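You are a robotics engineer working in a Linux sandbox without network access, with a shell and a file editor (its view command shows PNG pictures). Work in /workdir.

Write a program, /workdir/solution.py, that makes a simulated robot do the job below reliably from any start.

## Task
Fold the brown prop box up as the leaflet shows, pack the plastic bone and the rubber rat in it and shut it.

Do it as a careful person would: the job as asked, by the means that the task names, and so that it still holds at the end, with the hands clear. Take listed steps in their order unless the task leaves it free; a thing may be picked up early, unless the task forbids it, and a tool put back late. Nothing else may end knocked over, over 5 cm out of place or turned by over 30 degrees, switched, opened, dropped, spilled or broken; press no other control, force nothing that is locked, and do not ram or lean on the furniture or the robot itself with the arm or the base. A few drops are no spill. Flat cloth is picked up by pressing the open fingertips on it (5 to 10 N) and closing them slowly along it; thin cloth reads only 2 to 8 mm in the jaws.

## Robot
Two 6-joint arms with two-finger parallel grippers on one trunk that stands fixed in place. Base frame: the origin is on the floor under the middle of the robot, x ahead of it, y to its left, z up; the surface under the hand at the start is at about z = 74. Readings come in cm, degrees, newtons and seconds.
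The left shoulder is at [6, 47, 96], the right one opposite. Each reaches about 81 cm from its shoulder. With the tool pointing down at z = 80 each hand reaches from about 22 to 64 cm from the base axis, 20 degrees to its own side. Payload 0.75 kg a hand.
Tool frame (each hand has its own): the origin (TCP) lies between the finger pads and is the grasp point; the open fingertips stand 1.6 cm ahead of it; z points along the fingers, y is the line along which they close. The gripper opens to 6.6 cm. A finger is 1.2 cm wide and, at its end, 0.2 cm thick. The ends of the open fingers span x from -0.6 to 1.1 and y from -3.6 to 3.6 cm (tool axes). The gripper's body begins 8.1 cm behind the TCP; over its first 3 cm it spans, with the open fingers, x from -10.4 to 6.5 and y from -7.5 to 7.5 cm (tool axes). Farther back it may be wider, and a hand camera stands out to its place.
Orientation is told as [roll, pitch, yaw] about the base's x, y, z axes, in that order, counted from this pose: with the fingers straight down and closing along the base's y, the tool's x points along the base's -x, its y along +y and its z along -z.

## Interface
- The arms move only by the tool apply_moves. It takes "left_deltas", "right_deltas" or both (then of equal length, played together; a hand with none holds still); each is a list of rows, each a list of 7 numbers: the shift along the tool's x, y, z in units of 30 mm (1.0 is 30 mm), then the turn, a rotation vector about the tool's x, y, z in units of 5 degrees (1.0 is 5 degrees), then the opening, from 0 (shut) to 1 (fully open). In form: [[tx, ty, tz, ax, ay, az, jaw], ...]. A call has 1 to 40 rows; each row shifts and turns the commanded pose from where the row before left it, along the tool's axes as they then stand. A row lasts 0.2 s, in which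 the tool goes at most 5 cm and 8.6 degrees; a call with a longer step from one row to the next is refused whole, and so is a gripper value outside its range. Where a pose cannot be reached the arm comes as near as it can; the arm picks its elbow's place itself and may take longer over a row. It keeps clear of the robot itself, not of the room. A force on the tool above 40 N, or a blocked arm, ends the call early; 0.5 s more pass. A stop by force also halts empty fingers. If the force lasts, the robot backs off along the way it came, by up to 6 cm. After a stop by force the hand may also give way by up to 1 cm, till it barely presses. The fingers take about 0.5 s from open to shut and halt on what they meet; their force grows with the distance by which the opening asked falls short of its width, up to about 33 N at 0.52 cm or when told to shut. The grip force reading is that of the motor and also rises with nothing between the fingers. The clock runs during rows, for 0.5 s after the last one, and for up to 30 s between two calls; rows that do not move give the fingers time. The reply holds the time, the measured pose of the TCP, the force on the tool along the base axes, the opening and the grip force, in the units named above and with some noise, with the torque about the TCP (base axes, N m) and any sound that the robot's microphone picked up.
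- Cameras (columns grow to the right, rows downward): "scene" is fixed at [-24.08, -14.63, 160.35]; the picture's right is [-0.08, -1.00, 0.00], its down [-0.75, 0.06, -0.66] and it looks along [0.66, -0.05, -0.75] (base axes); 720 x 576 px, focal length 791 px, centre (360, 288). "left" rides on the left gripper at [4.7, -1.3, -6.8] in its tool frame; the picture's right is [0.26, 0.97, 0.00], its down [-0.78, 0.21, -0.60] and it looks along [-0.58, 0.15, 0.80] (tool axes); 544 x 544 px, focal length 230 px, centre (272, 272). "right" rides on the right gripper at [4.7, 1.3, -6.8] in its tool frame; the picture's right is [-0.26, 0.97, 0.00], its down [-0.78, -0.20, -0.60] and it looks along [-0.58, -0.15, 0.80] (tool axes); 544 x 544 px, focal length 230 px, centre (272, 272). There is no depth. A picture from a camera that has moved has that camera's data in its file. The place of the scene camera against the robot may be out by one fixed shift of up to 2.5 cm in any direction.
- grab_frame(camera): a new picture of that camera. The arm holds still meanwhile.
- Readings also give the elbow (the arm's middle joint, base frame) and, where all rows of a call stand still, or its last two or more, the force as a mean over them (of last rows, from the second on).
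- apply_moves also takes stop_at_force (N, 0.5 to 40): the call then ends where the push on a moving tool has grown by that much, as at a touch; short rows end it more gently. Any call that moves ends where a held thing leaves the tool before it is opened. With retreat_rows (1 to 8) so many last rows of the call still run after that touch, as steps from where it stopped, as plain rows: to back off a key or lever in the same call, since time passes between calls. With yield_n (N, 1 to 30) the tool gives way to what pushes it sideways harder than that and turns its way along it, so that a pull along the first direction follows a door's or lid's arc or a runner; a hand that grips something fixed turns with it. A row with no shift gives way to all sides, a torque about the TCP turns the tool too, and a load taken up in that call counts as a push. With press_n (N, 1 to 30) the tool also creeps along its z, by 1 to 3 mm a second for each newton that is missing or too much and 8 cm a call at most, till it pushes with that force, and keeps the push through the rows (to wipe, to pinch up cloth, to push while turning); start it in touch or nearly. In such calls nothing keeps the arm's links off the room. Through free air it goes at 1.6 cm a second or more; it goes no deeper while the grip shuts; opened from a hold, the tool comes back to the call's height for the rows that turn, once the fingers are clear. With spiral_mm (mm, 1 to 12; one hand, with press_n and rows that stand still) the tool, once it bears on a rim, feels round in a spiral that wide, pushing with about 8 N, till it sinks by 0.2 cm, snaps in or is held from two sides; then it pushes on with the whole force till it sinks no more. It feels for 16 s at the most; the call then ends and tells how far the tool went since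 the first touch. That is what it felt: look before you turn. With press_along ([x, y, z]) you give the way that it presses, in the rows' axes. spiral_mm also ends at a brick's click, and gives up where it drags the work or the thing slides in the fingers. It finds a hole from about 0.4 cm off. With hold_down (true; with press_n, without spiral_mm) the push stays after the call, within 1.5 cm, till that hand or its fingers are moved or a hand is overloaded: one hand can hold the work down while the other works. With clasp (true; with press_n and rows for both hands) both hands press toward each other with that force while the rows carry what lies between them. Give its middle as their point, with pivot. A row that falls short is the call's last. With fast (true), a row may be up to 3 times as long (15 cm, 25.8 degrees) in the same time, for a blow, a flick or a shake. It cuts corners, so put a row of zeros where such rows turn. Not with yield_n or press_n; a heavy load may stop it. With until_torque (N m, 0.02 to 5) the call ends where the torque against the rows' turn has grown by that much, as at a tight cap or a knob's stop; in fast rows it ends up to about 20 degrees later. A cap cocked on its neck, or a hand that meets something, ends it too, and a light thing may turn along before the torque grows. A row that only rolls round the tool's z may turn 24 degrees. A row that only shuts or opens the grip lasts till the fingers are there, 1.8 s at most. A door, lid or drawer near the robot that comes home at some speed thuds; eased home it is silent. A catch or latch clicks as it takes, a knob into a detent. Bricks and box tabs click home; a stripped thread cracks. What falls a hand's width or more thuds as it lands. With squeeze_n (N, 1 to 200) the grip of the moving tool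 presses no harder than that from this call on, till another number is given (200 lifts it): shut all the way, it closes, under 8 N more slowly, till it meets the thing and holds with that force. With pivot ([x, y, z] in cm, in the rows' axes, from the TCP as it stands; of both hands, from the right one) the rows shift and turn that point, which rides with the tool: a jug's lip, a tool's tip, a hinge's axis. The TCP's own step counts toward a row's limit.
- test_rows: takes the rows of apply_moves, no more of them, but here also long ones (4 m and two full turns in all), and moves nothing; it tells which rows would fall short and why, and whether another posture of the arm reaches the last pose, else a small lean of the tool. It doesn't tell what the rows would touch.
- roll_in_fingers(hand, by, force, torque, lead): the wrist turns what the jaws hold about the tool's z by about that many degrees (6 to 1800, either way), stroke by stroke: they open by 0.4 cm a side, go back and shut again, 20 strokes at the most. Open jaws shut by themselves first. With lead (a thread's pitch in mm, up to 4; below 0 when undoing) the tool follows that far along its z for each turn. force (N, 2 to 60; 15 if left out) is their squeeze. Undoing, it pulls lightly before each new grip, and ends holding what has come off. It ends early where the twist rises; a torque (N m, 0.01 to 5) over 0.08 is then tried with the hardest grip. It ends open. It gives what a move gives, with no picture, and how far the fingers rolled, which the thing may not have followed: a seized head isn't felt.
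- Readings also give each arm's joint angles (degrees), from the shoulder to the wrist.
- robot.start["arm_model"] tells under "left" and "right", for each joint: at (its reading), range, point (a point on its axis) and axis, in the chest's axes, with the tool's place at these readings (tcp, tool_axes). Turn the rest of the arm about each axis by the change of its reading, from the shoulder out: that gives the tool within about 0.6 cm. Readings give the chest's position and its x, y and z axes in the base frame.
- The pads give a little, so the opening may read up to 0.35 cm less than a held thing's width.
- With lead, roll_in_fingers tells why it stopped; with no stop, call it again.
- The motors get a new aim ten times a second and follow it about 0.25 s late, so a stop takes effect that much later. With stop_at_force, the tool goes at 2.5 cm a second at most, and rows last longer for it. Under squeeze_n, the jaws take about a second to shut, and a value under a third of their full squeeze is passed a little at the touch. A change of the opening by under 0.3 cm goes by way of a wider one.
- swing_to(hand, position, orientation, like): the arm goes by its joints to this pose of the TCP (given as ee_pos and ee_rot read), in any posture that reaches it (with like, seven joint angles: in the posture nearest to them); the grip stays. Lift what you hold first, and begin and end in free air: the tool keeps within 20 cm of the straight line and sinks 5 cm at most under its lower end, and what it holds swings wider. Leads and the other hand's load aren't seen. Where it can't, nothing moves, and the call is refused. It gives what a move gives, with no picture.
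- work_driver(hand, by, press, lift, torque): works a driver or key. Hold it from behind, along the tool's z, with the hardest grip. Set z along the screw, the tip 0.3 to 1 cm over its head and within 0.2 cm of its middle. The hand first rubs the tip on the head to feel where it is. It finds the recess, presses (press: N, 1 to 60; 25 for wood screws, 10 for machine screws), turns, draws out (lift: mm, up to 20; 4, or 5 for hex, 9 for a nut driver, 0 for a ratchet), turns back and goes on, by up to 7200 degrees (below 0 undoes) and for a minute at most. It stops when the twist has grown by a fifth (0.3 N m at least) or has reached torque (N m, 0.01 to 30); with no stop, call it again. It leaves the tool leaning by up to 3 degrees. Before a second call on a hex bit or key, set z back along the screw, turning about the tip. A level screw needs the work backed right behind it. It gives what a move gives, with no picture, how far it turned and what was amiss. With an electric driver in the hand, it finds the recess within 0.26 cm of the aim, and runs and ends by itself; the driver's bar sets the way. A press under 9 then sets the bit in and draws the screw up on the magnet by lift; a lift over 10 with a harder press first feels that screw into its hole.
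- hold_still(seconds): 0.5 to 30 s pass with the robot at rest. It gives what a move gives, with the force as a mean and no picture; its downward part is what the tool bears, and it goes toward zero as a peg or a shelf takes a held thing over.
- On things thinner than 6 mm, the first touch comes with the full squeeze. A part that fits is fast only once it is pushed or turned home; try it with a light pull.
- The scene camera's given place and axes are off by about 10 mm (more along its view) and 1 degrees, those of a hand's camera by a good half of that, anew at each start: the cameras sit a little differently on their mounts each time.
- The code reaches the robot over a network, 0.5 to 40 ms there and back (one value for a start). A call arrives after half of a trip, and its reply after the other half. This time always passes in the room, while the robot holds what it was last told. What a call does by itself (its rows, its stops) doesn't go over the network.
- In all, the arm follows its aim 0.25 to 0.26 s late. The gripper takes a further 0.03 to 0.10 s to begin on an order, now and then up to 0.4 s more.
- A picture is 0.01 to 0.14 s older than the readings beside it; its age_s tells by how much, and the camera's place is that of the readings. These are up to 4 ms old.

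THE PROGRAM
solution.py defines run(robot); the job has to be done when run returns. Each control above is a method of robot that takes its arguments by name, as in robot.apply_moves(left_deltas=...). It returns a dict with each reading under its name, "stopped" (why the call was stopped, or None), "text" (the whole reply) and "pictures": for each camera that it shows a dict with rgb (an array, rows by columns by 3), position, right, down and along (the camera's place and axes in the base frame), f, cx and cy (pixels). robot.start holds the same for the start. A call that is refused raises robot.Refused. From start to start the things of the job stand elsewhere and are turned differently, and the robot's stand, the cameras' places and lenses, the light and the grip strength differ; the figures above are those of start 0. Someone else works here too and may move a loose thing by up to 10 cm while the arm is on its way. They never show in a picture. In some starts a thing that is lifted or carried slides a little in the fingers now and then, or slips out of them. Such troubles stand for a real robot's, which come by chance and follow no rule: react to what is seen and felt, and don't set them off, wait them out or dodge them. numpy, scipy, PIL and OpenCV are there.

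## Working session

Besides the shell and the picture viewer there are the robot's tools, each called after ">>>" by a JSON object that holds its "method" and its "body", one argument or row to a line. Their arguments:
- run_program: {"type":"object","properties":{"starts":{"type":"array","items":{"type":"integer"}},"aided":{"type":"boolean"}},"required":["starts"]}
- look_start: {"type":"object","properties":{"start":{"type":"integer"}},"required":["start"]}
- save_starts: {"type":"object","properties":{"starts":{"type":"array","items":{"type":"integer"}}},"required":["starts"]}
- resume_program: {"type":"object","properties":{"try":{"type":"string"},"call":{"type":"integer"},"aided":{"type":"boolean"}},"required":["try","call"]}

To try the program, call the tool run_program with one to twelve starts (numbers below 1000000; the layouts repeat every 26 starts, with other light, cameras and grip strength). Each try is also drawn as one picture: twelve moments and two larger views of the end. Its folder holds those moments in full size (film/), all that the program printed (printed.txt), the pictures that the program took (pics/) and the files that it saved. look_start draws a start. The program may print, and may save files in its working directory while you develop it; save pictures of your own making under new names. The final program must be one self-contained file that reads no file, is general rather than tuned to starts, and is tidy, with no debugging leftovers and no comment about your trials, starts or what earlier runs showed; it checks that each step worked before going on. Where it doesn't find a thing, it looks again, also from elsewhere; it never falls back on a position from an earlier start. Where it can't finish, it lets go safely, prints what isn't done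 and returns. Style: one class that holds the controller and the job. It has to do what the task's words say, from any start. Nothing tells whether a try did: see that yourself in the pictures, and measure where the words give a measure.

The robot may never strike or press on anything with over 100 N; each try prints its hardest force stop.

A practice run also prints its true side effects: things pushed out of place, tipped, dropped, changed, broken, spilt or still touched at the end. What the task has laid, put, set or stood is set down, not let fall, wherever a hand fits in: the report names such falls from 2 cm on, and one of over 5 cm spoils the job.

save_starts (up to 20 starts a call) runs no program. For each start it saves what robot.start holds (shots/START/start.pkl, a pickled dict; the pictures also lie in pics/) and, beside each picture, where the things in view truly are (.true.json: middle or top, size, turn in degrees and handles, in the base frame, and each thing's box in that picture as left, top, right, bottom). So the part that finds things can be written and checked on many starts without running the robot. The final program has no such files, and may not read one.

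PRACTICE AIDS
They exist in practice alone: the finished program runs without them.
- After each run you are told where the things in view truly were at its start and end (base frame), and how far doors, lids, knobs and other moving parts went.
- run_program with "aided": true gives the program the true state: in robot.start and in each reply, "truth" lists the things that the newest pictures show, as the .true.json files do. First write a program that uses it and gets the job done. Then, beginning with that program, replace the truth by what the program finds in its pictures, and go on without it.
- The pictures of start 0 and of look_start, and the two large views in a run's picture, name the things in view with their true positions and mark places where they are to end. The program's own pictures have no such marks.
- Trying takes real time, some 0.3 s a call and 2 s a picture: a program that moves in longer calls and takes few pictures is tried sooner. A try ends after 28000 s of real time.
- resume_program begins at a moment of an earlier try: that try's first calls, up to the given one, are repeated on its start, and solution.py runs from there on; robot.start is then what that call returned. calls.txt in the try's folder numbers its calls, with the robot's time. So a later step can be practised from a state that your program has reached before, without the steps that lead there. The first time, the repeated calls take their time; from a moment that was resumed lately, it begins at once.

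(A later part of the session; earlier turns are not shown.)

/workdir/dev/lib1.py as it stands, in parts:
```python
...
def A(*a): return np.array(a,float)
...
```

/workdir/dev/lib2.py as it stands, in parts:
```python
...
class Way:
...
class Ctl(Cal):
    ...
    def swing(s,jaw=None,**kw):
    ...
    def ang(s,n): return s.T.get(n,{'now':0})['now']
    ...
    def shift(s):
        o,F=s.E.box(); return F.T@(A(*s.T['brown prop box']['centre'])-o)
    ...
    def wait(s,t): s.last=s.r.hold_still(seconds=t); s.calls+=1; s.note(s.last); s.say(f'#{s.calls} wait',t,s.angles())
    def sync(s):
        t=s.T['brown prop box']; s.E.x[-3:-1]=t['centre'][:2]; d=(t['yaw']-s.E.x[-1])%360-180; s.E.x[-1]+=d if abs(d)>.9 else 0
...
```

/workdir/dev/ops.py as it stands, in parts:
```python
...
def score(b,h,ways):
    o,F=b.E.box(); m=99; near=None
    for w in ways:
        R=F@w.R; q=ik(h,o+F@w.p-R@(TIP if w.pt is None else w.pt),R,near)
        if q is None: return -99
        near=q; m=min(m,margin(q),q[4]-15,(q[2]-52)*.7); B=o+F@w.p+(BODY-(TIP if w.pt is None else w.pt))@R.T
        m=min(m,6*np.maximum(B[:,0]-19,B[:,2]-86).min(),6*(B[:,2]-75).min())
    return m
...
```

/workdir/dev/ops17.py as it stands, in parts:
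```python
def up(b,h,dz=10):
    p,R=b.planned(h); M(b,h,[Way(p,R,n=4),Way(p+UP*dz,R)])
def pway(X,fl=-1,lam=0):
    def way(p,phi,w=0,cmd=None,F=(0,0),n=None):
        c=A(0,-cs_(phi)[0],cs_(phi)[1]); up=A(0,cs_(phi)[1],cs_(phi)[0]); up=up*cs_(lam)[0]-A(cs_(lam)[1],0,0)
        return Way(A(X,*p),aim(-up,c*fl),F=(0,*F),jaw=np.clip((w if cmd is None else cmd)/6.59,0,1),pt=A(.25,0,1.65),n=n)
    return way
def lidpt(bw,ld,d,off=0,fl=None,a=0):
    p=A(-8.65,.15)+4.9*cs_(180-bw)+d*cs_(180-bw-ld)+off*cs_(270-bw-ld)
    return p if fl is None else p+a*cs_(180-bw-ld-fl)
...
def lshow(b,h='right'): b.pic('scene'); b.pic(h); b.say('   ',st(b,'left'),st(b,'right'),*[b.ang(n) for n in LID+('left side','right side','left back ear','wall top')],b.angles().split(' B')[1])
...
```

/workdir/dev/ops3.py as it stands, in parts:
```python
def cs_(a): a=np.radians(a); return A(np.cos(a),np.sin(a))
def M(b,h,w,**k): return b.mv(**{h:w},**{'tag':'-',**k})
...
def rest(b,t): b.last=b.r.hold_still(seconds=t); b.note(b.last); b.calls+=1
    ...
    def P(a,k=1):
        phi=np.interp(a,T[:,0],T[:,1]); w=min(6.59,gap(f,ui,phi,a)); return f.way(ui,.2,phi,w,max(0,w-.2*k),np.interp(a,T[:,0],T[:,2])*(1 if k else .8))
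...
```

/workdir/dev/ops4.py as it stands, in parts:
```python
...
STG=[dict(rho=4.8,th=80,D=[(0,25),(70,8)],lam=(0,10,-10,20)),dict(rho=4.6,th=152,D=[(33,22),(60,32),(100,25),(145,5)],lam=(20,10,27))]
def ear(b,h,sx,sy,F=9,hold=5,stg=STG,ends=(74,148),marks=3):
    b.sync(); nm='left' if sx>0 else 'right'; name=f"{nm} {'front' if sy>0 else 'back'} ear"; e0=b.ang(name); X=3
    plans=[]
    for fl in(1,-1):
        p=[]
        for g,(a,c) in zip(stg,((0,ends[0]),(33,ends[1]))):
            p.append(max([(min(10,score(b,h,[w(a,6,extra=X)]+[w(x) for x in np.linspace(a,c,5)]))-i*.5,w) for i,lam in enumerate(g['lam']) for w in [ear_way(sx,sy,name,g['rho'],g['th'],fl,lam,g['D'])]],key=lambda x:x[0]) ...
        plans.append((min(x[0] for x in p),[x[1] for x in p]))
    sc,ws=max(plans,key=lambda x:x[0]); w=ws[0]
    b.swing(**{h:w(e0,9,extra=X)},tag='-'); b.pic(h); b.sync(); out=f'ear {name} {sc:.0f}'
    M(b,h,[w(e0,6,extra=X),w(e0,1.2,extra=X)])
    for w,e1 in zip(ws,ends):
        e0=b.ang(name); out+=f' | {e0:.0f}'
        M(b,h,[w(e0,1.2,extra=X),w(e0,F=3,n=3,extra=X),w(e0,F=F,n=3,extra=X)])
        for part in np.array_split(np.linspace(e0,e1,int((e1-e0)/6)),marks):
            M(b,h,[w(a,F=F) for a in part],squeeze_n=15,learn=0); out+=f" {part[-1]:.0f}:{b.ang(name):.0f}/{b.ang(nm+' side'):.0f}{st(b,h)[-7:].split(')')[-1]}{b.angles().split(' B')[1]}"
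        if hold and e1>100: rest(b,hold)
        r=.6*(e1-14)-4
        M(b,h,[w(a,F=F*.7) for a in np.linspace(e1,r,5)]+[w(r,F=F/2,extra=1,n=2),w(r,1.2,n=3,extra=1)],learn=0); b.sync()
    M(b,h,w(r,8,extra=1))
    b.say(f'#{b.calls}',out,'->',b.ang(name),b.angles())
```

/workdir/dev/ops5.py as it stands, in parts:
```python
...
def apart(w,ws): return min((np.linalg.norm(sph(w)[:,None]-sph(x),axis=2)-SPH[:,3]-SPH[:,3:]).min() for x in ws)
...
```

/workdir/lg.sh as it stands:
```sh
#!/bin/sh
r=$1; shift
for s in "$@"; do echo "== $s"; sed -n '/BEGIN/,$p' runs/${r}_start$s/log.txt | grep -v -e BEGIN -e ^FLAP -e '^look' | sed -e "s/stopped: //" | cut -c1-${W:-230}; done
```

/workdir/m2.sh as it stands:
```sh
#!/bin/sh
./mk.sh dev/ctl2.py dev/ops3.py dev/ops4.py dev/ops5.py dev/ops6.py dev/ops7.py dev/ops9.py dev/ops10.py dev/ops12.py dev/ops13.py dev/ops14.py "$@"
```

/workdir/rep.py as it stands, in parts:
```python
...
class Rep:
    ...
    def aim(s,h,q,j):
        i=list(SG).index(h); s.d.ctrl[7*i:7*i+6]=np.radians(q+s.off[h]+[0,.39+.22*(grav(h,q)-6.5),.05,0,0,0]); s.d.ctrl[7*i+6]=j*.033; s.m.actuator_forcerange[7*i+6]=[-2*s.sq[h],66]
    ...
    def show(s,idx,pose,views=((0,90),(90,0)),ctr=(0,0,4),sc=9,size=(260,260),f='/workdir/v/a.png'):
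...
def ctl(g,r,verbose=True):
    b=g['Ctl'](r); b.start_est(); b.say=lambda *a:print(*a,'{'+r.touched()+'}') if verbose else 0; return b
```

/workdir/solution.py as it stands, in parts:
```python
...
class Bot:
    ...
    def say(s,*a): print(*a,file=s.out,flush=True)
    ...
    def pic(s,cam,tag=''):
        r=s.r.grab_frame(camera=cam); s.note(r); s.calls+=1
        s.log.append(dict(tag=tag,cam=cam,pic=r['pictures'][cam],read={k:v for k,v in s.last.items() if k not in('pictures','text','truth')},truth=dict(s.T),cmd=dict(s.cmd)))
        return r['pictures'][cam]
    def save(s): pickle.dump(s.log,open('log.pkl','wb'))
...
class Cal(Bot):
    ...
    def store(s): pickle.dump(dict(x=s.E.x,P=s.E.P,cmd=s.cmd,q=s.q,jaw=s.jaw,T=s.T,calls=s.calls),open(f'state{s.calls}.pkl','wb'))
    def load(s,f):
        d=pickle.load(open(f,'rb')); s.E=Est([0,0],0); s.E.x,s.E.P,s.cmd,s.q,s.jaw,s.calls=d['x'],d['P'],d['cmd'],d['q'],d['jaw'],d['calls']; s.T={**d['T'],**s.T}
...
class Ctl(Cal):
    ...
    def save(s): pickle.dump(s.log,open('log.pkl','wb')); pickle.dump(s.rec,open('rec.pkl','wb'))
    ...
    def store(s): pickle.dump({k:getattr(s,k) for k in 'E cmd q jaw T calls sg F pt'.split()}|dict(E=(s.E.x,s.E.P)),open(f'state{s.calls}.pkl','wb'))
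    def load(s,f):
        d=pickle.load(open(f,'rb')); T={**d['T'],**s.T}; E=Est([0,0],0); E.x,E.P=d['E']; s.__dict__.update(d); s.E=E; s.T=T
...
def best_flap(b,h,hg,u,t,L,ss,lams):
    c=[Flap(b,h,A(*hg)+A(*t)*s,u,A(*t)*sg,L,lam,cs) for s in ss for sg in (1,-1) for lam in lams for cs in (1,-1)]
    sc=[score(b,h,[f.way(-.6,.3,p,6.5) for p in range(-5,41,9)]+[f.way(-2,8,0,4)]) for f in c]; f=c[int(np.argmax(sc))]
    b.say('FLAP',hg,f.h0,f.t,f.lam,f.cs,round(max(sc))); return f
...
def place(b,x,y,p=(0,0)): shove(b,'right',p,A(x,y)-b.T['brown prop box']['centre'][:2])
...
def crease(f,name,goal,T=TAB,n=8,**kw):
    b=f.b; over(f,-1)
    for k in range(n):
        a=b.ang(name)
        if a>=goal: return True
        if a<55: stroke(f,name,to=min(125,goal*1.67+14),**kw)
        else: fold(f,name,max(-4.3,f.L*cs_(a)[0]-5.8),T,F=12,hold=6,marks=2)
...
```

View /workdir/runs/050_start15/film.png

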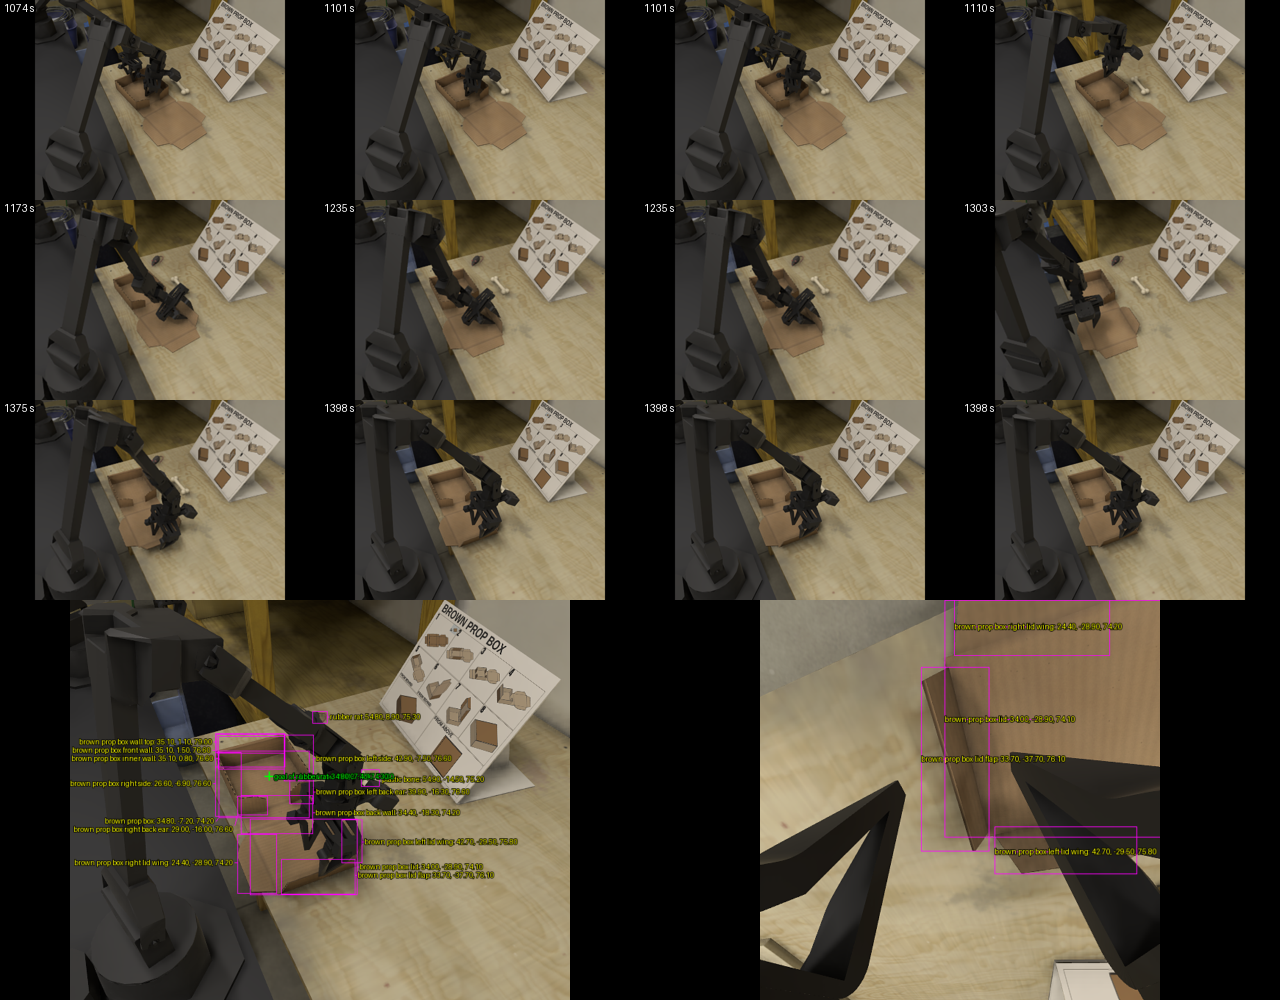

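```bash
cd /workdir; W=220 ./lg.sh 050 15; cat dev/ops9.py dev/ops10.py dev/ops14.py | head -150
```

```text
== 15
#393  l (-6.6,29.1,25.4) e(-0.1,-0.4,0.0) F(5,-14,2) w2.7 | rs=90 rfe=90 fw=90 wt=80 rbe=77 iw=99 ls=90 lfe=90 lbe=78 B(0.0,0.0)0 
#395 over r (0.1,8.0,11.9) e(0.1,0.1,-0.1) F(14,11,-3) w0.0 |  B(0.0,0.0)0 
#397 top5 r (-0.2,7.9,5.1) e(-0.2,0.0,-0.2) F(-1,0,12) w0.0 |  B(0.0,0.0)0 t1 
F(-1,0,12)g26 80.4 98.7 89.5
#399 top15 r (-0.2,7.9,5.1) e(-0.2,0.0,-0.2) F(-13,-10,17) w0.0 | wt=88 iw=91 B(0.0,0.0)0 t1 
F(-13,-10,17)g26 88.2 91.0 89.4
#401 top25 r (-0.2,7.8,5.0) e(-0.2,-0.1,-0.3) F(1,2,28) w0.0 | wt=95 iw=86 B(0.0,0.0)0 
F(1,2,28)g26 95.0 85.5 89.5
#410 left lid wing [0 ui-1.8 w0.4,-1.3 14/59 d-0.1F(0,2,20)g0 ] -> llw=14 B(-0.3,0.1)0
#415 left lid wing [14 ui-2.1 w-1.0,-1.0 54/78 d-0.7F(4,1,21)g9 ] -> llw=26 B(-0.9,0.5)-4
#421 left lid wing [26 ui-2.3 w-1.0,-0.6 69/98 d-0.6F(7,1,21)g9 shut 70 d-0.6F(7,-1,25)g19 ] -> llw=35 B(-1.5,0.5)-3
#427 left lid wing [35 ui-2.4 w-1.2,0.1 80/114 d-0.7F(6,-3,22)g9 shut 80 d-0.7F(8,3,25)g19 ] ->  B(-1.5,0.5)-3
#433 left lid wing [36 ui-2.4 w-1.1,-1.3 117/114 d-0.1F(10,4,18)g0 shut 107 d-0.5F(7,-2,21)g0 ] -> llw=60 B(-0.9,0.3)-2
  !436 r (-9.3,-23.1,4.4) e(-0.1,0.3,4.4) F(3,2,6) w6.6 right OUT: row 4 (row 4: the arm would meet the robot's body; short by 1.2 cm and 0.0 degr
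  !437 r (-9.3,-23.2,4.4) e(-0.6,0.2,4.4) F(2,1,6) w6.6 right OUT: row 1 (row 1: the arm would meet the robot's body; short by 0.6 cm and 1.0 degr
  !438 r (-9.3,-23.2,4.4) e(-1.5,-0.3,2.1) F(3,3,4) w5.1 right OUT: row 1 (row 1: the arm would meet the robot's body; short by 0.3 cm and 1.0 degr
#440 right lid wing [1 ui-1.8 w0.9,0.1 1/60 d0.0F(3,3,4)g0 ] ->  B(0.0,0.0)0
  !441 r (-9.5,-23.5,4.7) e(-0.4,-0.1,4.7) F(3,2,6) w6.6 right OUT: row 2 (row 2: the arm would meet the robot's body; short by 0.6 cm and 0.0 degr
  !442 r (-9.6,-23.5,4.7) e(-0.8,-0.1,4.7) F(3,3,6) w6.6 right OUT: row 1 (row 1: the arm would meet the robot's body; short by 0.6 cm and 1.0 degr
  !443 r (-9.6,-23.5,4.7) e(-1.8,-0.7,2.4) F(0,0,5) w4.8 right OUT: row 1 (row 1: the arm would meet the robot's body; short by 0.6 cm and 1.0 degr
#445 right lid wing [1 ui-1.8 w0.8,-0.2 1/60 d0.0F(0,0,5)g0 ] ->  B(0.2,0.1)0
  !446 r (-9.7,-23.6,4.7) e(-0.6,-0.2,4.7) F(3,2,6) w6.6 right OUT: row 2 (row 2: the arm would meet the robot's body; short by 0.7 cm and 0.0 degr
  !447 r (-9.7,-23.6,4.7) e(-1.0,-0.2,4.7) F(1,1,5) w6.6 right OUT: row 1 (row 1: the arm would meet the robot's body; short by 0.6 cm and 1.0 degr
  !448 r (-9.7,-23.6,4.6) e(-2.0,-0.8,2.4) F(0,0,5) w4.8 right OUT: row 1 (row 1: the arm would meet the robot's body; short by 0.3 cm and 1.0 degr
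#450 right lid wing [1 ui-1.8 w0.8,-0.2 1/60 d0.0F(0,0,5)g0 ] ->  B(0.1,0.0)0
  !451 r (-9.5,-23.3,3.6) e(-0.3,0.1,3.6) F(4,2,6) w6.6 right OUT: row 3 (row 3: the arm would meet the robot's body; short by 1.1 cm and 1.0 degr
  !452 r (-9.5,-23.3,3.5) e(-0.8,0.1,3.5) F(3,1,6) w6.6 right OUT: row 1 (row 1: the arm would meet the robot's body; short by 0.6 cm and 1.0 degr
  !453 r (-9.6,-23.4,3.5) e(-1.8,-0.6,1.3) F(0,0,5) w5.7 right OUT: row 1 (row 1: the arm would meet the robot's body; short by 0.4 cm and 1.0 degr
  !456 r (-9.4,-23.6,6.0) e(-0.1,-0.3,0.0) F(8,8,-5) w6.6 [stop 9 ]
#456 right lid wing [1 ui-1.8 w0.8,0.7 1/60 d0.0F(0,0,5)g0 ] ->  B(0.8,0.2)0
  !457 r (-9.0,-23.3,1.1) e(0.2,0.1,1.1) F(-6,-6,5) w6.6 right OUT: row 6 (row 6: the arm would meet the robot's body; short by 0.9 cm and 1.0 degr
  !458 r (-9.0,-23.2,1.2) e(-0.2,0.1,1.1) F(-6,-6,6) w6.6 right OUT: row 1 (row 1: the arm would meet the robot's body; short by 0.5 cm and 1.0 degr
  !459 r (-9.0,-23.1,1.1) e(-1.1,-0.3,-1.2) F(-3,-5,6) w5.1 right OUT: row 2 (row 2: the arm would meet the robot's body; short by 0.4 cm and 1.0 degr
  !461 r (-8.9,-23.0,1.1) e(0.4,0.1,-5.0) F(-4,-3,5) w3.9 right OUT: row 1 (row 1: the arm would meet the robot's body; short by 0.3 cm and 1.0 degr
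#461 right lid wing [1 ui-1.8 w0.9,0.1 1/60 d0.0F(-3,-5,6)g0 ] ->  B(0.0,0.0)0
#468 lid flap [0 ui-1.8 w0.0,-0.1 64/60 d0.2F(-13,-15,31)g10 ] -> lf=34 B(0.2,1.0)0
#474 lid flap [34 ui-2.4 w-1.0,-1.3 137/114 d0.1F(-9,-8,22)g0 shut 122 d0.0F(-1,-4,27)g0 ] -> lf=72 B(0.1,0.1)0
def roll(b,FH=25,ph=46,X0=0):
    b.sync(); h='left'; t0=b.ang('roll')
    def mk(fl,lam):
        def way(y,z,phi,w=6.59,cmd=None,F=(0,0),n=None):
            c=A(0,-cs_(phi)[0],cs_(phi)[1]); up=A(0,cs_(phi)[1],cs_(phi)[0]); up=up*cs_(lam)[0]-A(cs_(lam)[1],0,0)
            return Way(A(X0,y,z)+c*w/2,aim(-up,c*fl),F=(0,*F),jaw=np.clip((w if cmd is None else cmd)/6.59,0,1),pt=A(.25,0,1.65),n=n)
        return way
    KEY=lambda w:[w(13,4,0,0),w(18,6,ph),w(15,.3,ph),w(12,2.5,ph),w(8.8,3.5,ph),w(8.8,3.6,15,4),w(8.8,2,10,2)]
    sc,w=max([(min(8,score(b,h,KEY(w)))-lam*.1,w) for lam in(0,6) for w in[mk(-1,lam)]],key=lambda x:x[0])
    W=holder(b,'right',(0,-4,0),KEY(w),tilts=(15,22,28),zc=7.5); hold(b,'right',W,FH); b.sync()
    def go(ws,tag,**k):
        for i in range(3):
            r=M(b,h,ws(),tag=tag,**{'learn':0,**k})
            if not r['stopped']: return
            M(b,'right',[W(.2,(0,0,-3),2),W(.2,(0,0,-FH),4)])
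    def on(f,n=2):
        H=A(8.67,.15)+.15*cs_(f-90); p=H+5.6*cs_(f)-1.4*cs_(90-ph) if f<90-ph else H+np.interp(f,[90-ph,90],[4.2,3.5])*cs_(f)
        return w(p[0]+b.shift()[1],max(p[1],.3),ph,F=3*cs_(f+90),n=n)
    def pin(f,phi,ww,dz=0,k=0,n=2):
        p=A(8.67,.15)+5.6*cs_(f)+(1.8+dz)*cs_(90-phi)+ww/2*cs_(-phi); return w(p[0]+b.shift()[1],p[1],phi,ww,F=k*cs_(f+90),n=n)
    b.swing(left=pin(0,10,3.5,8),tag=f'roll {sc:.0f}'); b.pic(h); b.sync()
    M(b,h,[pin(0,10,3.5,4),pin(0,10,3.5),pin(0,10,0,n=5),pin(0,10,0,n=3)],squeeze_n=25,tag='pinch')
    go(lambda:[pin(f,np.interp(f,[0,30],[10,0]),0,k=min(6,f/3)) for f in(10,20,30)],'lift'); rest(b,3)
    M(b,h,[pin(25,0,0),pin(25,0,3.5,n=4),pin(25,0,3.5,5),w(17.5,7,ph),w(17,1,ph)],tag='back',learn=0); f0=b.ang('front wall')
    for fs in((f0,f0+8,f0+16),(48,56),(64,72),(80,88)): go(lambda:[on(f) for f in fs],f'f{fs[-1]}')
    rest(b,5); b.pic('scene'); b.store(); tuck(b,W,FH)
def tuck(b,W=None,FH=25,X=4):
    h='left'; d=b.shift()
    def w(y,z,phi,w=6.59,cmd=None,F=(0,0),n=None):
        c=A(0,-cs_(phi)[0],cs_(phi)[1]); up=A(0,cs_(phi)[1],cs_(phi)[0])
        return Way(A(X,y,z)+c*w/2,aim(-up,-c),F=(0,*F),jaw=np.clip((w if cmd is None else cmd)/6.59,0,1),pt=A(.25,0,1.65),n=n)
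    def vee(t,a,phi,Fz,dy=0,sq=0,Fy=3):
        wt=np.clip(t-85,8,90); T=panel_frames({'front wall':90,'wall top':wt,'inner wall':t-wt})['inner wall']; q=(T[0]@[0,14.24+a,-.15]+T[1])[1:]
        ww=(8.82-q[0])/cs_(phi)[0]; return w(8.85+d[1]+dy,q[1]-ww*cs_(phi)[1],phi,ww,ww-sq,F=(-Fy,-Fz),n=3)
    def show(): b.pic(h); b.say('   ',st(b,h),*[b.ang(n) for n in('front wall','wall top','inner wall')])
    M(b,h,w(8.85+d[1],3.6,46,4.9,F=(-3,0)),tag='close',squeeze_n=40,learn=0)
    for a in((75,2.3,44,0),(90,2.3,36,7),(105,2.6,28,8),(120,3,22,8),(135,3.4,18,7),(150,3.8,16,6),(162,4.1,15,6)): M(b,h,vee(*a),tag=f'vee{a[0]}',learn=0); show()
    b.store()
    if W: unhold(b,'right',W)
    else: p,R=b.planned('right'); M(b,'right',[Way(p,R,n=4),Way(p+UP*1.5,R,n=3),Way(p+UP*11,R)])
    b.swing(right=ik('right',PARK['right'],rot([0,0,0])),tag='free')
    M(b,h,[vee(162,4.1,p,2,dy,Fy=0) for p,dy in((12,1.5),(6,3),(0,5))],tag='level',learn=0); show()
    for t,s in((172,0),(180,0)): M(b,h,vee(t,4.1,0,3,5,s-.1,0),tag=f'vee{t}',learn=0); show()
    b.sync(); b.store(); W=holder(b,'right',(-6,8.2,5.5),[w(8.82,1.2,0,1)],tilts=(22,30,38),zc=7.5); ax=-W(0).R[:,2]; b.say('axis',ax,W(0).R[:,0])
    b.swing(right=W(4,d=ax*7),tag='over'); M(b,'right',W(1.5),tag='near'); b.pic('right'); b.sync(); b.store()
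    for F in(3,10,16,22,28,34):
        r=M(b,'right',W(.2,(0,0,-F),3),tag=f'press{F}',learn=0); show()
        if 'click' in r['text']: break
    M(b,'right',[W(.2,n=4),W(1.5,n=3),W(4,d=ax*7)],tag='up'); show(); b.travel('right',PARK['right'],rot([0,0,0]))
    b.store(); y=8.85; M(b,h,[w(y,1,0,1,0,n=3),w(y+1.5,1,0,4,n=4),w(y+1.5,1,0,4,n=3)],tag='open'); show(); M(b,h,w(y+1.5,9,0,4)); b.pic('left'); b.say(b.angles(True))
def chord(b,name):
    if name!='roll': return b.ang(name)
    c=cs_(b.ang('inner wall')); return b.ang('wall top')+np.degrees(np.arctan2(4.58*c[1],.68+4.58*c[0]))
def wi(b,look=True):
    if look: b.pic('right')
    return f"{b.ang('wall top'):.0f}/{b.ang('inner wall'):.0f}"+(f"/f{b.ang('front wall'):.0f}" if b.ang('front wall')>3 else '')
def stroke2(f,name,sq=10,F=18,top=42,hold=4,bite=1.2,dh=0,clear=.65,deep=-2.6):
    b,h=f.b,f.h; b.sync(); al=chord(b,name); ui=max(deep,f.L*cs_(al)[0]+clear+.2*(al<8)-6.59)
    w0=f.width(ui,0,al); p0=-np.degrees(.22/w0)*(al<12); w0=f.width(ui,p0,al); W=min(6.59,w0+1)
    seat(f,ui,al,W,F,p0)
    M(b,h,[f.way(ui,.2,p0,w0,w0,F,n=3),f.way(ui,.2,p0,w0,w0-bite,F,n=1),f.way(ui,.2,p0,w0,w0-bite,F,n=5)],squeeze_n=sq,step=9); w1=b.wd(h); g1=b.last[h+'_grip_force']
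    h0=f.L*cs_(al)[1]; ws=[]
    for phi in np.r_[p0+2,p0+4,np.linspace(p0+7,top,11)]:
        hh=np.interp(phi,[0,top],[h0,max(min(h0,1.2),h0-dh)])
        a=phi+np.degrees(np.arcsin(min(.95,(hh-ui*cs_(phi)[1])/f.L))); w=f.width(ui,phi,a); ws.append(f.way(ui,.2,phi,w,max(0,w-bite),F*np.interp(phi,[10,top],[1,.8]),n=1))
    M(b,h,ws); out=f'[{al:.0f} ui{ui:.1f} w{w1-w0:.1f}g{g1:.0f},{b.wd(h)-w:.1f} {wi(b)} c{chord(b,name):.0f}/{a:.0f} d{b.shift()@f.u:.1f}{st(b,h)}'
    if hold: rest(b,hold)
    r=.55*(a-25); W=min(6.59,gap(f,ui,0,r)+1.2)
    ws=[f.way(ui,.2,top,w,F=F*.8,n=1),f.way(ui,.2,top,W,F=F*.8,n=4),f.way(ui,.2,top/2,W,F=F/2)]
    M(b,h,ws+[f.way(ui,.2,top/2,W,F=F/2,n=2),f.way(ui,1.2,top/2,W,n=3),f.way(ui,6,0,W)],learn=0)
    b.say(f'#{b.calls}',name,out,'] ->',wi(b))
def curl2(b,s1,s2,bite,dh,go=50):
    f=best_flap(b,'right',(0,13.56),(0,1),(1,0),5.22,(0,),(12,17)); over(f,-1)
    for k in range(7):
        a=chord(b,'roll')
        if a>=go: break
        if a<17: stroke2(f,'roll',sq=s1,F=21)
        else: stroke2(f,'roll',sq=s2,F=16,bite=bite,dh=dh)
    else: return
    fold(f,'roll',max(-3.6,f.L*cs_(a)[0]-5.9),[(90,1,14),(105,20,14),(120,34,14),(140,36,14)],F=14,hold=6,marks=3); b.say(wi(b))
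def curl3(b):
    f=best_flap(b,'right',(0,13.56),(0,1),(1,0),5.22,(0,),(12,17)); over(f,-1)
    for k in range(9):
        a=chord(b,'roll')
        if a>=42: break
        if a<17: stroke2(f,'roll',sq=6.5,F=21)
        else: stroke2(f,'roll',sq=4.5,F=16)
    else: raise RuntimeError('no curl')
    fold(f,'roll',max(-3.6,f.L*cs_(a)[0]-5.9),[(90,1,14),(105,20,14),(120,34,14),(140,36,14),(155,32,14)],F=14,hold=8,marks=3); b.say(wi(b))
def roll(b,FH=25,ph=46,X0=0):
    b.sync(); h='left'
    def mk(fl,lam):
        def way(y,z,phi,w=6.59,cmd=None,F=(0,0),n=None):
            c=A(0,-cs_(phi)[0],cs_(phi)[1]); up=A(0,cs_(phi)[1],cs_(phi)[0]); up=up*cs_(lam)[0]-A(cs_(lam)[1],0,0)
            return Way(A(X0,y,z)+c*w/2,aim(-up,c*fl),F=(0,*F),jaw=np.clip((w if cmd is None else cmd)/6.59,0,1),pt=A(.25,0,1.65),n=n)
        return way
    KEY=lambda w:[w(13,4,0,0),w(18,6,ph),w(15,.3,ph),w(12,2.5,ph),w(8.8,3.5,ph),w(8.8,3.6,15,4),w(8.8,2,10,2)]
    sc,w=max([(min(8,score(b,h,KEY(w)))-lam*.1,w) for lam in(0,6) for w in[mk(-1,lam)]],key=lambda x:x[0])
    W=holder(b,'right',(0,-4,0),KEY(w),tilts=(15,22,28),zc=7.5); hold(b,'right',W,FH); b.sync()
    def show(): b.pic(h); b.say('   ',st(b,h),*[b.ang(n) for n in('front wall','wall top','inner wall','left side','right side')])
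    def go(ws,tag,**k):
        for i in range(3):
            r=M(b,h,ws(),tag=tag,**{'learn':0,**k})
            if not r['stopped']: return
            M(b,'right',[W(.2,(0,0,-3),2),W(.2,(0,0,-FH),4)])
    def on(f,n=2):
        H=A(8.67,.15)+.15*cs_(f-90); p=H+5.05*cs_(f)-1.4*cs_(90-ph) if f<90-ph else H+np.interp(f,[90-ph,90],[3.7,3.3])*cs_(f)
        return w(p[0]+b.shift()[1],max(p[1],.3),ph,F=3*cs_(f+90),n=n)
    def pin(f,phi,ww,dz=0,k=0,n=2):
        p=A(8.67,.15)+4.9*cs_(f)+(2.6+dz)*cs_(90-phi)+ww/2*cs_(-phi); return w(p[0]+b.shift()[1],p[1],phi,ww,F=k*cs_(f+90),n=n)
    p0=90-b.ang('roll')
    b.swing(left=pin(0,p0,3.5,8),tag=f'roll {sc:.0f}'); b.pic(h); b.sync()
    M(b,h,[pin(0,p0,3.5,4),pin(0,p0,3.5),pin(0,p0,0,n=5),pin(0,p0,0,n=3)],squeeze_n=25,tag='pinch')
    go(lambda:[pin(f,np.interp(f,[0,30],[p0,-8]),0,k=min(6,f/3)) for f in(10,20,30)],'lift'); rest(b,3); show()
    M(b,h,[pin(25,-5,0),pin(25,-5,3.5,n=4),pin(25,0,3.5,5),w(17,7,ph),w(16.5,1,ph)],tag='back',learn=0); f0=b.ang('front wall'); show()
    for fs in((f0,f0+8,f0+16),(48,56),(64,72),(80,88)): go(lambda:[on(f) for f in fs],f'f{fs[-1]}')
    rest(b,3); show(); b.store(); tuck(b,W,FH)
def tuck(b,W=None,FH=25,X=0):
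    h='left'; d=b.shift()
    def w(y,z,phi,w=6.59,cmd=None,F=(0,0),n=None):
        c=A(0,-cs_(phi)[0],cs_(phi)[1]); up=A(0,cs_(phi)[1],cs_(phi)[0])
        return Way(A(X,y,z)+c*w/2,aim(-up,-c),F=(0,*F),jaw=np.clip((w if cmd is None else cmd)/6.59,0,1),pt=A(.25,0,1.65),n=n)
    def vee(t,a,phi,Fz,dy=0,sq=0,Fy=3):
        wt=min(t,90); T=panel_frames({'front wall':90,'wall top':wt,'inner wall':t-wt})['inner wall']; q=(T[0]@[0,14.24+a,-.15]+T[1])[1:]
        ww=(8.82-q[0])/cs_(phi)[0]; return w(8.85+d[1]+dy,q[1]-ww*cs_(phi)[1],phi,ww,ww-sq,F=(-Fy,-Fz),n=3)
    def show(): b.pic(h); b.say('   ',st(b,h),*[b.ang(n) for n in('front wall','wall top','inner wall','left side','right side')])
    M(b,h,w(8.85+d[1],3.3,46,5.2,F=(-3,0)),tag='close',squeeze_n=40,learn=0)
    for a in((72,2.7,44,0),(90,2.7,40,6),(105,2.9,32,7),(120,3.1,24,7),(135,3.3,18,6),(150,3.5,14,5),(162,3.6,13,4)): M(b,h,vee(*a),tag=f'vee{a[0]}',learn=0); show()
    b.store()
    if W: unhold(b,'right',W)
    else: p,R=b.planned('right'); M(b,'right',[Way(p,R,n=4),Way(p+UP*1.5,R,n=3),Way(p+UP*11,R)])
    b.swing(right=ik('right',PARK['right'],rot([0,0,0])),tag='free')
    M(b,h,[vee(162,3.6,p,2,dy,Fy=0) for p,dy in((12,1),(6,2),(0,3))],tag='level',learn=0); show()
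    for t,s in((172,0),(180,0),(180,.3),(180,1)): M(b,h,vee(t,3.6,0,3,3,s,0),tag=f'vee{t}',learn=0); show()
    b.sync(); b.store(); y=8.85; M(b,h,[w(y,1.4,0,1,0,n=3),w(y+1.5,1.4,0,4,n=4),w(y+1.5,1.4,0,4,n=3)],tag='open'); show()
    if b.ang('wall top')>70 and b.ang('inner wall')>75: M(b,h,w(y+1.5,9,0,4)); b.pic('left')
    b.say(b.angles(True))
def roll(b,FH=25,ph=46):
    b.sync(); h='left'; w=lway(0); t0=chord(b,'roll')
    KEY=[w(13,4,0,0),w(18,6,ph),w(15,.3,ph),w(12,2.5,ph),w(8.8,3.5,ph),w(8.8,3.6,15,4),w(8.8,2,10,2)]
    W=holder(b,'right',(0,-4,0),KEY,tilts=(15,22,28),zc=7.5); hold(b,'right',W,FH); b.sync()
    def show(): b.pic(h); b.say('   ',st(b,h),*[b.ang(n) for n in('front wall','wall top','inner wall','left side','right side','left front ear','right front ear')])
    def go(ws,tag,**k):
        for i in range(3):
            r=M(b,h,ws(),tag=tag,**{'learn':0,**k})
            if not r['stopped']: return
            M(b,'right',[W(.2,(0,0,-3),2),W(.2,(0,0,-FH),4)])
    def on(f,n=2):
        H=A(8.67,.15)+.15*cs_(f-90); phi=np.interp(f,[50,80],[ph,57]); p=H+5.4*cs_(f)-1.4*cs_(90-ph) if f<90-ph else H+np.interp(f,[90-ph,90],[3.8,3.8])*cs_(f)
        return w(p[0]+b.shift()[1],max(p[1],.3),phi,F=2*cs_(f+90),n=n)
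```

```bash
cd /workdir; grep "ear " runs/025_start15/log.txt | cut -c1-330
cat > dev/e31.py <<'EOF'
WT=[(85,8,12),(100,26,13),(125,36,14),(150,35,15),(168,22,16)]
def run(robot):
    b=Ctl(robot); b.load('/workdir/runs/050_start15/state475.pkl'); b.say('BEGIN'); b.cap=43
    try:
        place(b,43,-13,(0,-4)); b.pic('scene'); b.store()
        for nm,hg,u,L in(('left lid wing',(7.7,-23.3),(1,0),3.98),('right lid wing',(-7.7,-23.3),(-1,0),3.98)):
            crease(best_flap(b,'right',hg,u,(u[1],u[0]),L,(0,),(12,18)),nm,90,WT,sq=11,F=20,n=7); b.store()
        b.pic('scene')
        for sx in(1,-1): ear(b,'right',sx,-1,stg=[STG[1],STG[1]],ends=(160,),hold=8); b.store()
    except RuntimeError as e: b.say(e)
    b.pic('scene'); b.store(); b.save()
EOF
sed -i 's/zip(stg,((0,ends\[0\]),(33,ends\[1\])))/zip(stg,((0,ends[0]),(33,ends[-1])) if len(ends)>1 else ((70,ends[0]),))/' dev/ops4.py
./m2.sh dev/ops16.py dev/ops17.py dev/e31.py; python -c "import ast;ast.parse(open('solution.py').read())"; tail -3 runs/050_start15/calls.txt
```

```text
473 1391.0 s hold_still
474 1397.8 s apply_moves
475 1397.9 s grab_frame
```

>>> {"method": "resume_program", "body": {
  "try": "050_start15",
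  "call": 475,
  "aided": true
}}

```text
start 15: the program ran to its end; ended at 1575 s after 54 calls; force stops 1, the hardest at 40 N; side effects: none; picture: runs/051_start15/film.png
truly, at the start (base frame, cm): brown prop box middle [40.5, -20.6, 74.1], turned 171.0 degrees; plastic bone middle [35.2, 7.5, 75.2], turned -18.0 degrees; brown prop box inside top [40.4, -20.7, 74.3], turned 171.0 degrees; rubber rat middle [54.8, 8.9, 75.3], turned -136.0 degrees; brown prop box right side middle [30.0, -18.8, 74.1], turned to 0.0 degrees (shut 90.0, open 0.0); brown prop box right front ear middle [31.8, -7.7, 74.1], turned to -0.0 degrees (shut 90.0, open 0.0); brown prop box front wall middle [42.3, -9.6, 74.1], turned to -0.0 degrees (shut 90.0, open 0.0); brown prop box wall top middle [42.7, -6.8, 74.1], turned to -0.0 degrees (shut 90.0, open 0.0); brown prop box right back ear middle [28.2, -29.8, 74.1], turned to 0.0 degrees (shut 90.0, open 0.0); brown prop box inner wall middle [43.2, -4.1, 74.1], turned to 0.0 degrees (shut 90.0, open 0.0); brown prop box back wall middle [38.6, -31.5, 74.1], turned to -0.0 degrees (shut 90.0, open 0.0); brown prop box left side middle [50.9, -22.3, 74.1], turned to 0.0 degrees (shut 90.0, open 0.0); brown prop box left front ear middle [52.8, -11.2, 74.1], turned to -0.0 degrees (shut 90.0, open 0.0); brown prop box left back ear middle [49.1, -33.2, 74.1], turned to 0.0 degrees (shut 90.0, open 0.0); brown prop box right lid wing middle [27.4, -40.8, 74.1], turned to 0.0 degrees (shut 90.0, open 0.0); brown prop box lid middle [36.9, -42.0, 74.1], turned to 0.0 degrees (shut 90.0, open 0.0)
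truly, at the end (base frame, cm): brown prop box middle [45.3, -8.2, 74.1], turned 176.0 degrees; plastic bone middle [56.9, -15.1, 75.2], turned -113.0 degrees; brown prop box inside top [45.3, -8.4, 74.3], turned 176.0 degrees; rubber rat middle [54.8, 8.9, 75.3], turned -136.0 degrees; brown prop box right back ear middle [39.3, -16.3, 76.6], turned to 86.2 degrees (shut 90.0, open 0.0); brown prop box right side middle [37.2, -7.6, 76.6], turned to 89.5 degrees (shut 90.0, open 0.0); brown prop box back wall middle [44.6, -19.3, 74.1], turned to 0.0 degrees (shut 90.0, open 0.0); brown prop box left back ear middle [50.2, -17.2, 76.6], turned to 82.6 degrees (shut 90.0, open 0.0); brown prop box left side middle [53.5, -8.7, 76.6], turned to 89.5 degrees (shut 90.0, open 0.0); brown prop box wall top middle [45.9, 0.1, 79.0], turned to 92.9 degrees (shut 90.0, open 0.0); brown prop box inner wall middle [45.9, -0.2, 76.6], turned to 86.3 degrees (shut 90.0, open 0.0); brown prop box right lid wing middle [36.5, -29.7, 76.0], turned to 99.8 degrees (shut 90.0, open 0.0); brown prop box front wall middle [45.9, 0.5, 76.6], turned to 89.4 degrees (shut 90.0, open 0.0); brown prop box lid middle [43.9, -29.9, 74.1], turned to -0.0 degrees (shut 90.0, open 0.0); brown prop box left lid wing middle [51.4, -30.7, 76.0], turned to 94.0 degrees (shut 90.0, open 0.0); brown prop box lid flap middle [43.3, -38.6, 76.1], turned to 71.3 degrees (shut 90.0, open 0.0)
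truly, parts that move: brown prop box right side turns from 90 (shut) to 0 (open) degrees: 0 at the start, 0 to 90 on the way, 89.5 at the end; brown prop box right front ear turns from 90 (shut) to 0 (open) degrees: -0 at the start, -0 to -0 on the way, -0 at the end; brown prop box front wall turns from 90 (shut) to 0 (open) degrees: -0 at the start, -0 to 89.5 on the way, 89.4 at the end; brown prop box wall top turns from 90 (shut) to 0 (open) degrees: -0 at the start, -0 to 95 on the way, 92.9 at the end; brown prop box right back ear turns from 90 (shut) to 0 (open) degrees: 0 at the start, 0 to 144.9 on the way, 86.2 at the end; brown prop box inner wall turns from 90 (shut) to 0 (open) degrees: 0 at the start, 0 to 98.7 on the way, 86.3 at the end; brown prop box back wall turns from 90 (shut) to 0 (open) degrees: -0 at the start, -1.1 to 0.2 on the way, 0 at the end; brown prop box left side turns from 90 (shut) to 0 (open) degrees: 0 at the start, 0 to 90.4 on the way, 89.5 at the end
```

```bash
cd /workdir; W=330 ./lg.sh 051 15; grep -h " ear [lr]" runs/02[1-5]_start15/log.txt | cut -c1-330 | tail -6
```

```text
== 15
#479 shove (0.0,-4.0,0.0) (8.4,-5.5,0.0) 14 rs=90 rfe=90 fw=89 wt=93 rbe=76 iw=86 ls=90 lfe=90 lbe=78 llw=59 lf=72 B(8.2,-5.0)-4
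#488 fold left lid wing -3.8 59.2: 114:112F(13,5,1)g0d-0.2z-0.0 168:159F(-12,-6,23)g12d-0.2z0.1 -> llw=94 B(-0.6,0.3)-4
#495 right lid wing [1 ui-1.8 w-0.4,-0.3 60/60 d0.1F(-19,-8,28)g9 ] -> rlw=32 B(0.6,0.3)2
#501 right lid wing [32 ui-2.4 w-0.2,-1.2 126/110 d0.0F(-10,-6,19)g0 shut 130 d-0.1F(-17,-9,25)g0 ] -> rlw=76 B(0.4,0.0)0
#507 fold right lid wing -4.3 76.0: 120:119F(-16,-5,23)g0d0.0z0.0 168:169F(9,5,5)g0d-0.1z-0.1 -> rlw=100 B(0.4,0.1)-1
#518 ear left back ear 1 | 78 105:102/89g0(0.6,0.3)-3 132:126/89g0(1.0,0.7)-7 t1 160:140/89g17(2.4,1.6)-15 -> 83.1 lbe=83 B(0.0,0.0)0
#528 ear right back ear 10 | 76 104:102/90g0(0.2,0.0)0 132:127/89g0(0.1,-0.1)1 t2 160:145/89g17(-2.1,1.7)17 t2 -> 86.2 rbe=86 B(0.0,0.0)0
#158 ear right back ear 12 from 26: 48:-1/12F(-12,12,3)g1w0.05(2.6,2.5)12 71:3/13F(12,-16,20)g0w-0.09(2.4,2.3)13 93:9/16F(15,-18,20)g0k0.9w-0.16(2.4,2.2)13 115:9/25F(-4,6,9)g0k0.3w0.00(2.1,2.2)13 -> 8.0 rs=32 rfe=-4 B(3.0,1.1)7
#169 ear right back ear 10 from 8: 42:8/32F(-9,19,1)g1k0.3w-0.18(-0.2,0.0)2 77:8/32F(-6,13,2)g0w-0.22(-0.2,-0.1)2 112:8/33F(8,-13,19)g0w-0.09(-0.2,-0.1)2 146:8/33F(8,-11,8)g0k0.3w-0.05(-0.7,0.3)4 -> 8.3  B(-0.7,0.2)3
#126 ear left back ear 10 | -3 18:16/89g0(0.1,0.0)-1 46:29/89g0(-0.9,0.9)-4 74:61/89g0(-0.5,0.7)-4 | 29 69:63/89g0(-0.1,0.2)0 108:99/85g0(0.3,0.7)0 148:136/83g4(0.4,0.9)-1 -> 79.2 ls=82 lbe=79 B(0.0,0.0)0
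#141 ear right back ear 10 | -7 20:18/90g0(-0.1,0.0)0 47:45/90g0(-0.2,-0.1)0 74:71/89g0(-0.3,0.0)1 | 35 68:63/87g0(0.1,0.0)0 108:100/84g0(0.0,0.3)0 148:140/81g0(-0.7,1.2)7 -> 78.1 rbe=78 B(0.0,0.0)0
#156 ear right front ear 10 | -5 22:15/90g0(0.2,0.0)-1 48:41/91g0(0.0,-0.4)-3 74:62/90g0(0.0,-1.1)-3 | 31 70:65/89g0(0.0,-0.5)0 109:96/85g0(-0.4,-1.1)1 148:126/83g13(-1.1,-1.5)0 -> 78.4 rs=80 rfe=78 B(-1.4,-1.0)3
#171 ear left front ear 10 | -3 18:12/89g0(0.2,-0.2)2 46:38/91g0(0.3,-0.5)4 74:68/90g0(0.4,-0.7)5 | 33 71:68/89g0(-0.1,-0.1)0 110:102/86g0(0.1,-0.7)1 148:130/84g0(0.2,-0.7)1 -> 79.0 ls=82 lfe=79 B(0.0,0.0)0
```

```bash
cd /workdir; cat > dev/ops18.py <<'EOF'
def base_hold(b,F=20,roll=22,Y=-1):
    b.sync(); w=pway(0); b.swing(left=w((Y+4,12),roll),tag='over'); M(b,'left',w((Y+.4,1.3),roll)); M(b,'left',[w((Y,.3),roll,F=(0,-3),n=3),w((Y,.3),roll,F=(0,-F),n=4)],tag='hold')
def top_way(X,z,F=(0,0),n=None,tilt=48):
    R=aim(-A(0,cs_(tilt)[1],cs_(tilt)[0]),A(0,cs_(tilt)[0],-cs_(tilt)[1]))
    return Way(A(X,8.4+.5*(z-5.3),z),R,F=(0,*F),jaw=0,pt=A(.25,0,1.65),n=n)
def top_hold(b,F=20,X=5):
    b.sync(); b.swing(left=top_way(X,11),tag='over'); b.pic('left'); b.sync(); M(b,'left',top_way(X,6.3)); M(b,'left',[top_way(X,5.3,(0,-3),3),top_way(X,5.3,(0,-F),5)],tag='hold')
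def raise_lid(b):
    b.sync(); h='right'; f0=b.ang('lid flap')
    def pin(T,ww,out=0,n=2,k=0,w=None):
        fl=f0-T*.15; return (w or W)(lidpt(.9*T,.1*T,16.29,0,fl,2+out),T+fl-90,ww,F=k*cs_(90-T),n=n)
    W=max([pway(0,fl,l) for fl in(1,-1) for l in(0,10)],key=lambda w:score(b,h,[pin(T,0,w=w) for T in(0,20,40,65,80)]+[pin(42,0,6,w=w)]))
    b.swing(right=pin(0,3.5,7),tag='over'); M(b,h,pin(0,3.5,3)); M(b,h,[pin(0,3.5),pin(0,0,n=5),pin(0,0,n=2)],squeeze_n=15,tag='pinch',learn=0)
    for Ts in((8,16),(24,35),(50,65),(80,)): M(b,h,[pin(T,0,k=1) for T in Ts],tag='lift'); lshow(b)
    rest(b,3); M(b,h,[pin(60,0),pin(40,0),pin(40,3.5,n=4),pin(40,3.5,5)],tag='off'); lshow(b)
def vway(b,W,bw,ld,d,phi,w,F=1.5,n=2,off=.2):
    p=lidpt(bw,ld,d,off)+(w/2+.1)*A(cs_(phi)[0],-cs_(phi)[1]); return W(p,phi,w,F=F*cs_(90-bw-ld),n=n)
def tway(b,W,al,y,F=(0,0),h=2.3,n=3,w=6.59):
    """front tip at y, h under the flap's crease; rear tip on the lid"""
    z=5.05+16.29*cs_(al)[1]-h; ph=min(np.arange(-50,30,.25),key=lambda f:abs((A(y,z)+(w+.1)*A(-cs_(f)[0],cs_(f)[1])-[-8.9,5.05])@cs_(90+al)-.2))
    return W(A(y,z)+w/2*A(-cs_(ph)[0],cs_(ph)[1]),ph,w,F=F,n=n)
def shut(b,X=-2,dy=0):
    b.sync(); h='right'; f0=b.ang('lid flap'); b0,l0=b.ang('back wall'),b.ang('lid')
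    def plan(W):
        v=lambda *a,**k:vway(b,W,*a,**k); t=lambda *a,**k:tway(b,W,*a,**k); d=16.4+2.2/np.tan(np.radians(f0))+.8-6.2
        return [[v(b0,l0,14,-65,0,0,off=4)],[v(b0,l0,14,-65,0,0),v(b0+15,l0+5,14,-65,0),v(70,16,13.5,-65,0)],[v(85,22,13,-60,0),v(88,35,12.5,-55,0)],[v(88,47,d,-50,0),v(88,47,d,-50,6.59,n=5),v(87,55,d,-18,6.59)],
          [t(32,5.4+dy,(-3,-1)),t(25,6.3+dy,(-5,-1))],[t(19,6.9+dy,(-6,-1)),t(15,7.1+dy,(-6,-1))],[t(12,7.3+dy,(-5,-2)),t(9,7.6+dy,(-3,-3),2)],[t(8,8.6,(0,-4),1.5),W((5.4,5.7),-8,6.59,F=(0,-6),n=4),W((5.4,5.6),-10,6.59,F=(0,-8),n=4)]]
    c=[(min(score(b,h,sum(plan(W),[])),5*apart(top_way(5,5.3),sum(plan(W),[]))),W) for fl in(1,-1) for l in(0,10,-10) for W in[pway(X,fl,l)]]; b.say([round(x[0],1) for x in c]); W=max(c,key=lambda x:x[0])[1]; P=plan(W)
    b.swing(right=W((-36,24),-40),tag='behind'); M(b,h,W((-33,P[0][0].p[2]+2),-65))
    for i,ws in enumerate(P):
        for w in ws: w.p=w.p+[0,b.shift()[1],0]
        M(b,h,ws,tag=f'u{i}',learn=0,squeeze_n=40); lshow(b)
        if i in(2,3): b.store()
    rest(b,5); M(b,h,[W((5.4,5.7),-10,6.59,n=3),W((5.4,6.5),-10,6.59,n=3),W((3,15),-10,6.59)],tag='up'); lshow(b)
EOF
cat > dev/e32.py <<'EOF'
def run(robot):
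    b=Ctl(robot); b.load('/workdir/runs/051_start15/state529.pkl'); b.say('BEGIN'); b.cap=43
    try:
        place(b,42,-11,(0,0)); b.pic('scene'); b.store()
        base_hold(b); raise_lid(b); up(b,'left',12); b.store(); top_hold(b); b.store(); shut(b); up(b,'left',8); b.wait(20); lshow(b)
    except RuntimeError as e: b.say(e)
    b.pic('scene'); b.store(); b.save()
EOF
cat > r8.py <<'EOF'
from rep import *
g=load('ctl2','ops3','ops4','ops5','ops6','ops7','ops9','ops10','ops12','ops13','ops14','ops16','ops17','ops18')
wg,fp=map(float,sys.argv[1:3]); P=(42,-11,0)
r=Rep(P,{'side':90,'back ear':85,'front ear':90,'front wall':90,'wall top':90,'inner wall':90,'wing':wg,'flap':fp},err=0); b=ctl(g,r); b.cap=43; b.store=lambda:0
g['base_hold'](b); g['raise_lid'](b); g['up'](b,'left',12); g['top_hold'](b); g['shut'](b)
n=len(r.film); r.show(list(range(n-11,n)),P,views=((0,0),),ctr=(0,-4,12),sc=5,size=(170,170))
EOF
ls runs/051_start15/*.pkl; time python r8.py 96 60 | cut -c1-230
```

```text
runs/051_start15/log.pkl
runs/051_start15/rec.pkl
runs/051_start15/state480.pkl
runs/051_start15/state488.pkl
runs/051_start15/state507.pkl
runs/051_start15/state518.pkl
runs/051_start15/state528.pkl
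runs/051_start15/state529.pkl
#3 over l (1.4,6.0,13.5) e(0.0,0.0,0.0) F(13,-15,6) w0.0 | ls=91 rs=91 lfe=90 rfe=90 lbe=85 rbe=85 fw=90 wt=88 iw=91 llw=96 rlw=96 lf=60 B(0.0,0.0)0 [stop 11 F stop row 12][stop 12 F stop row 2][stop 13 F stop row 2]F stop row 2 {Traceback (most recent call last):
  File "/workdir/r8.py", line 5, in <module>
    g['base_hold'](b); g['raise_lid'](b); g['up'](b,'left',12); g['top_hold'](b); g['shut'](b)
    ~~~~~~~~~~~~~~^^^
  File "all", line 1127, in base_hold
  File "all", line 512, in M
  File "all", line 364, in mv
  File "all", line 343, in solve
RuntimeError: no reach left [0.58 2.24 6.52] None

real	0m1.252s
user	0m1.269s
sys	0m0.091s
```

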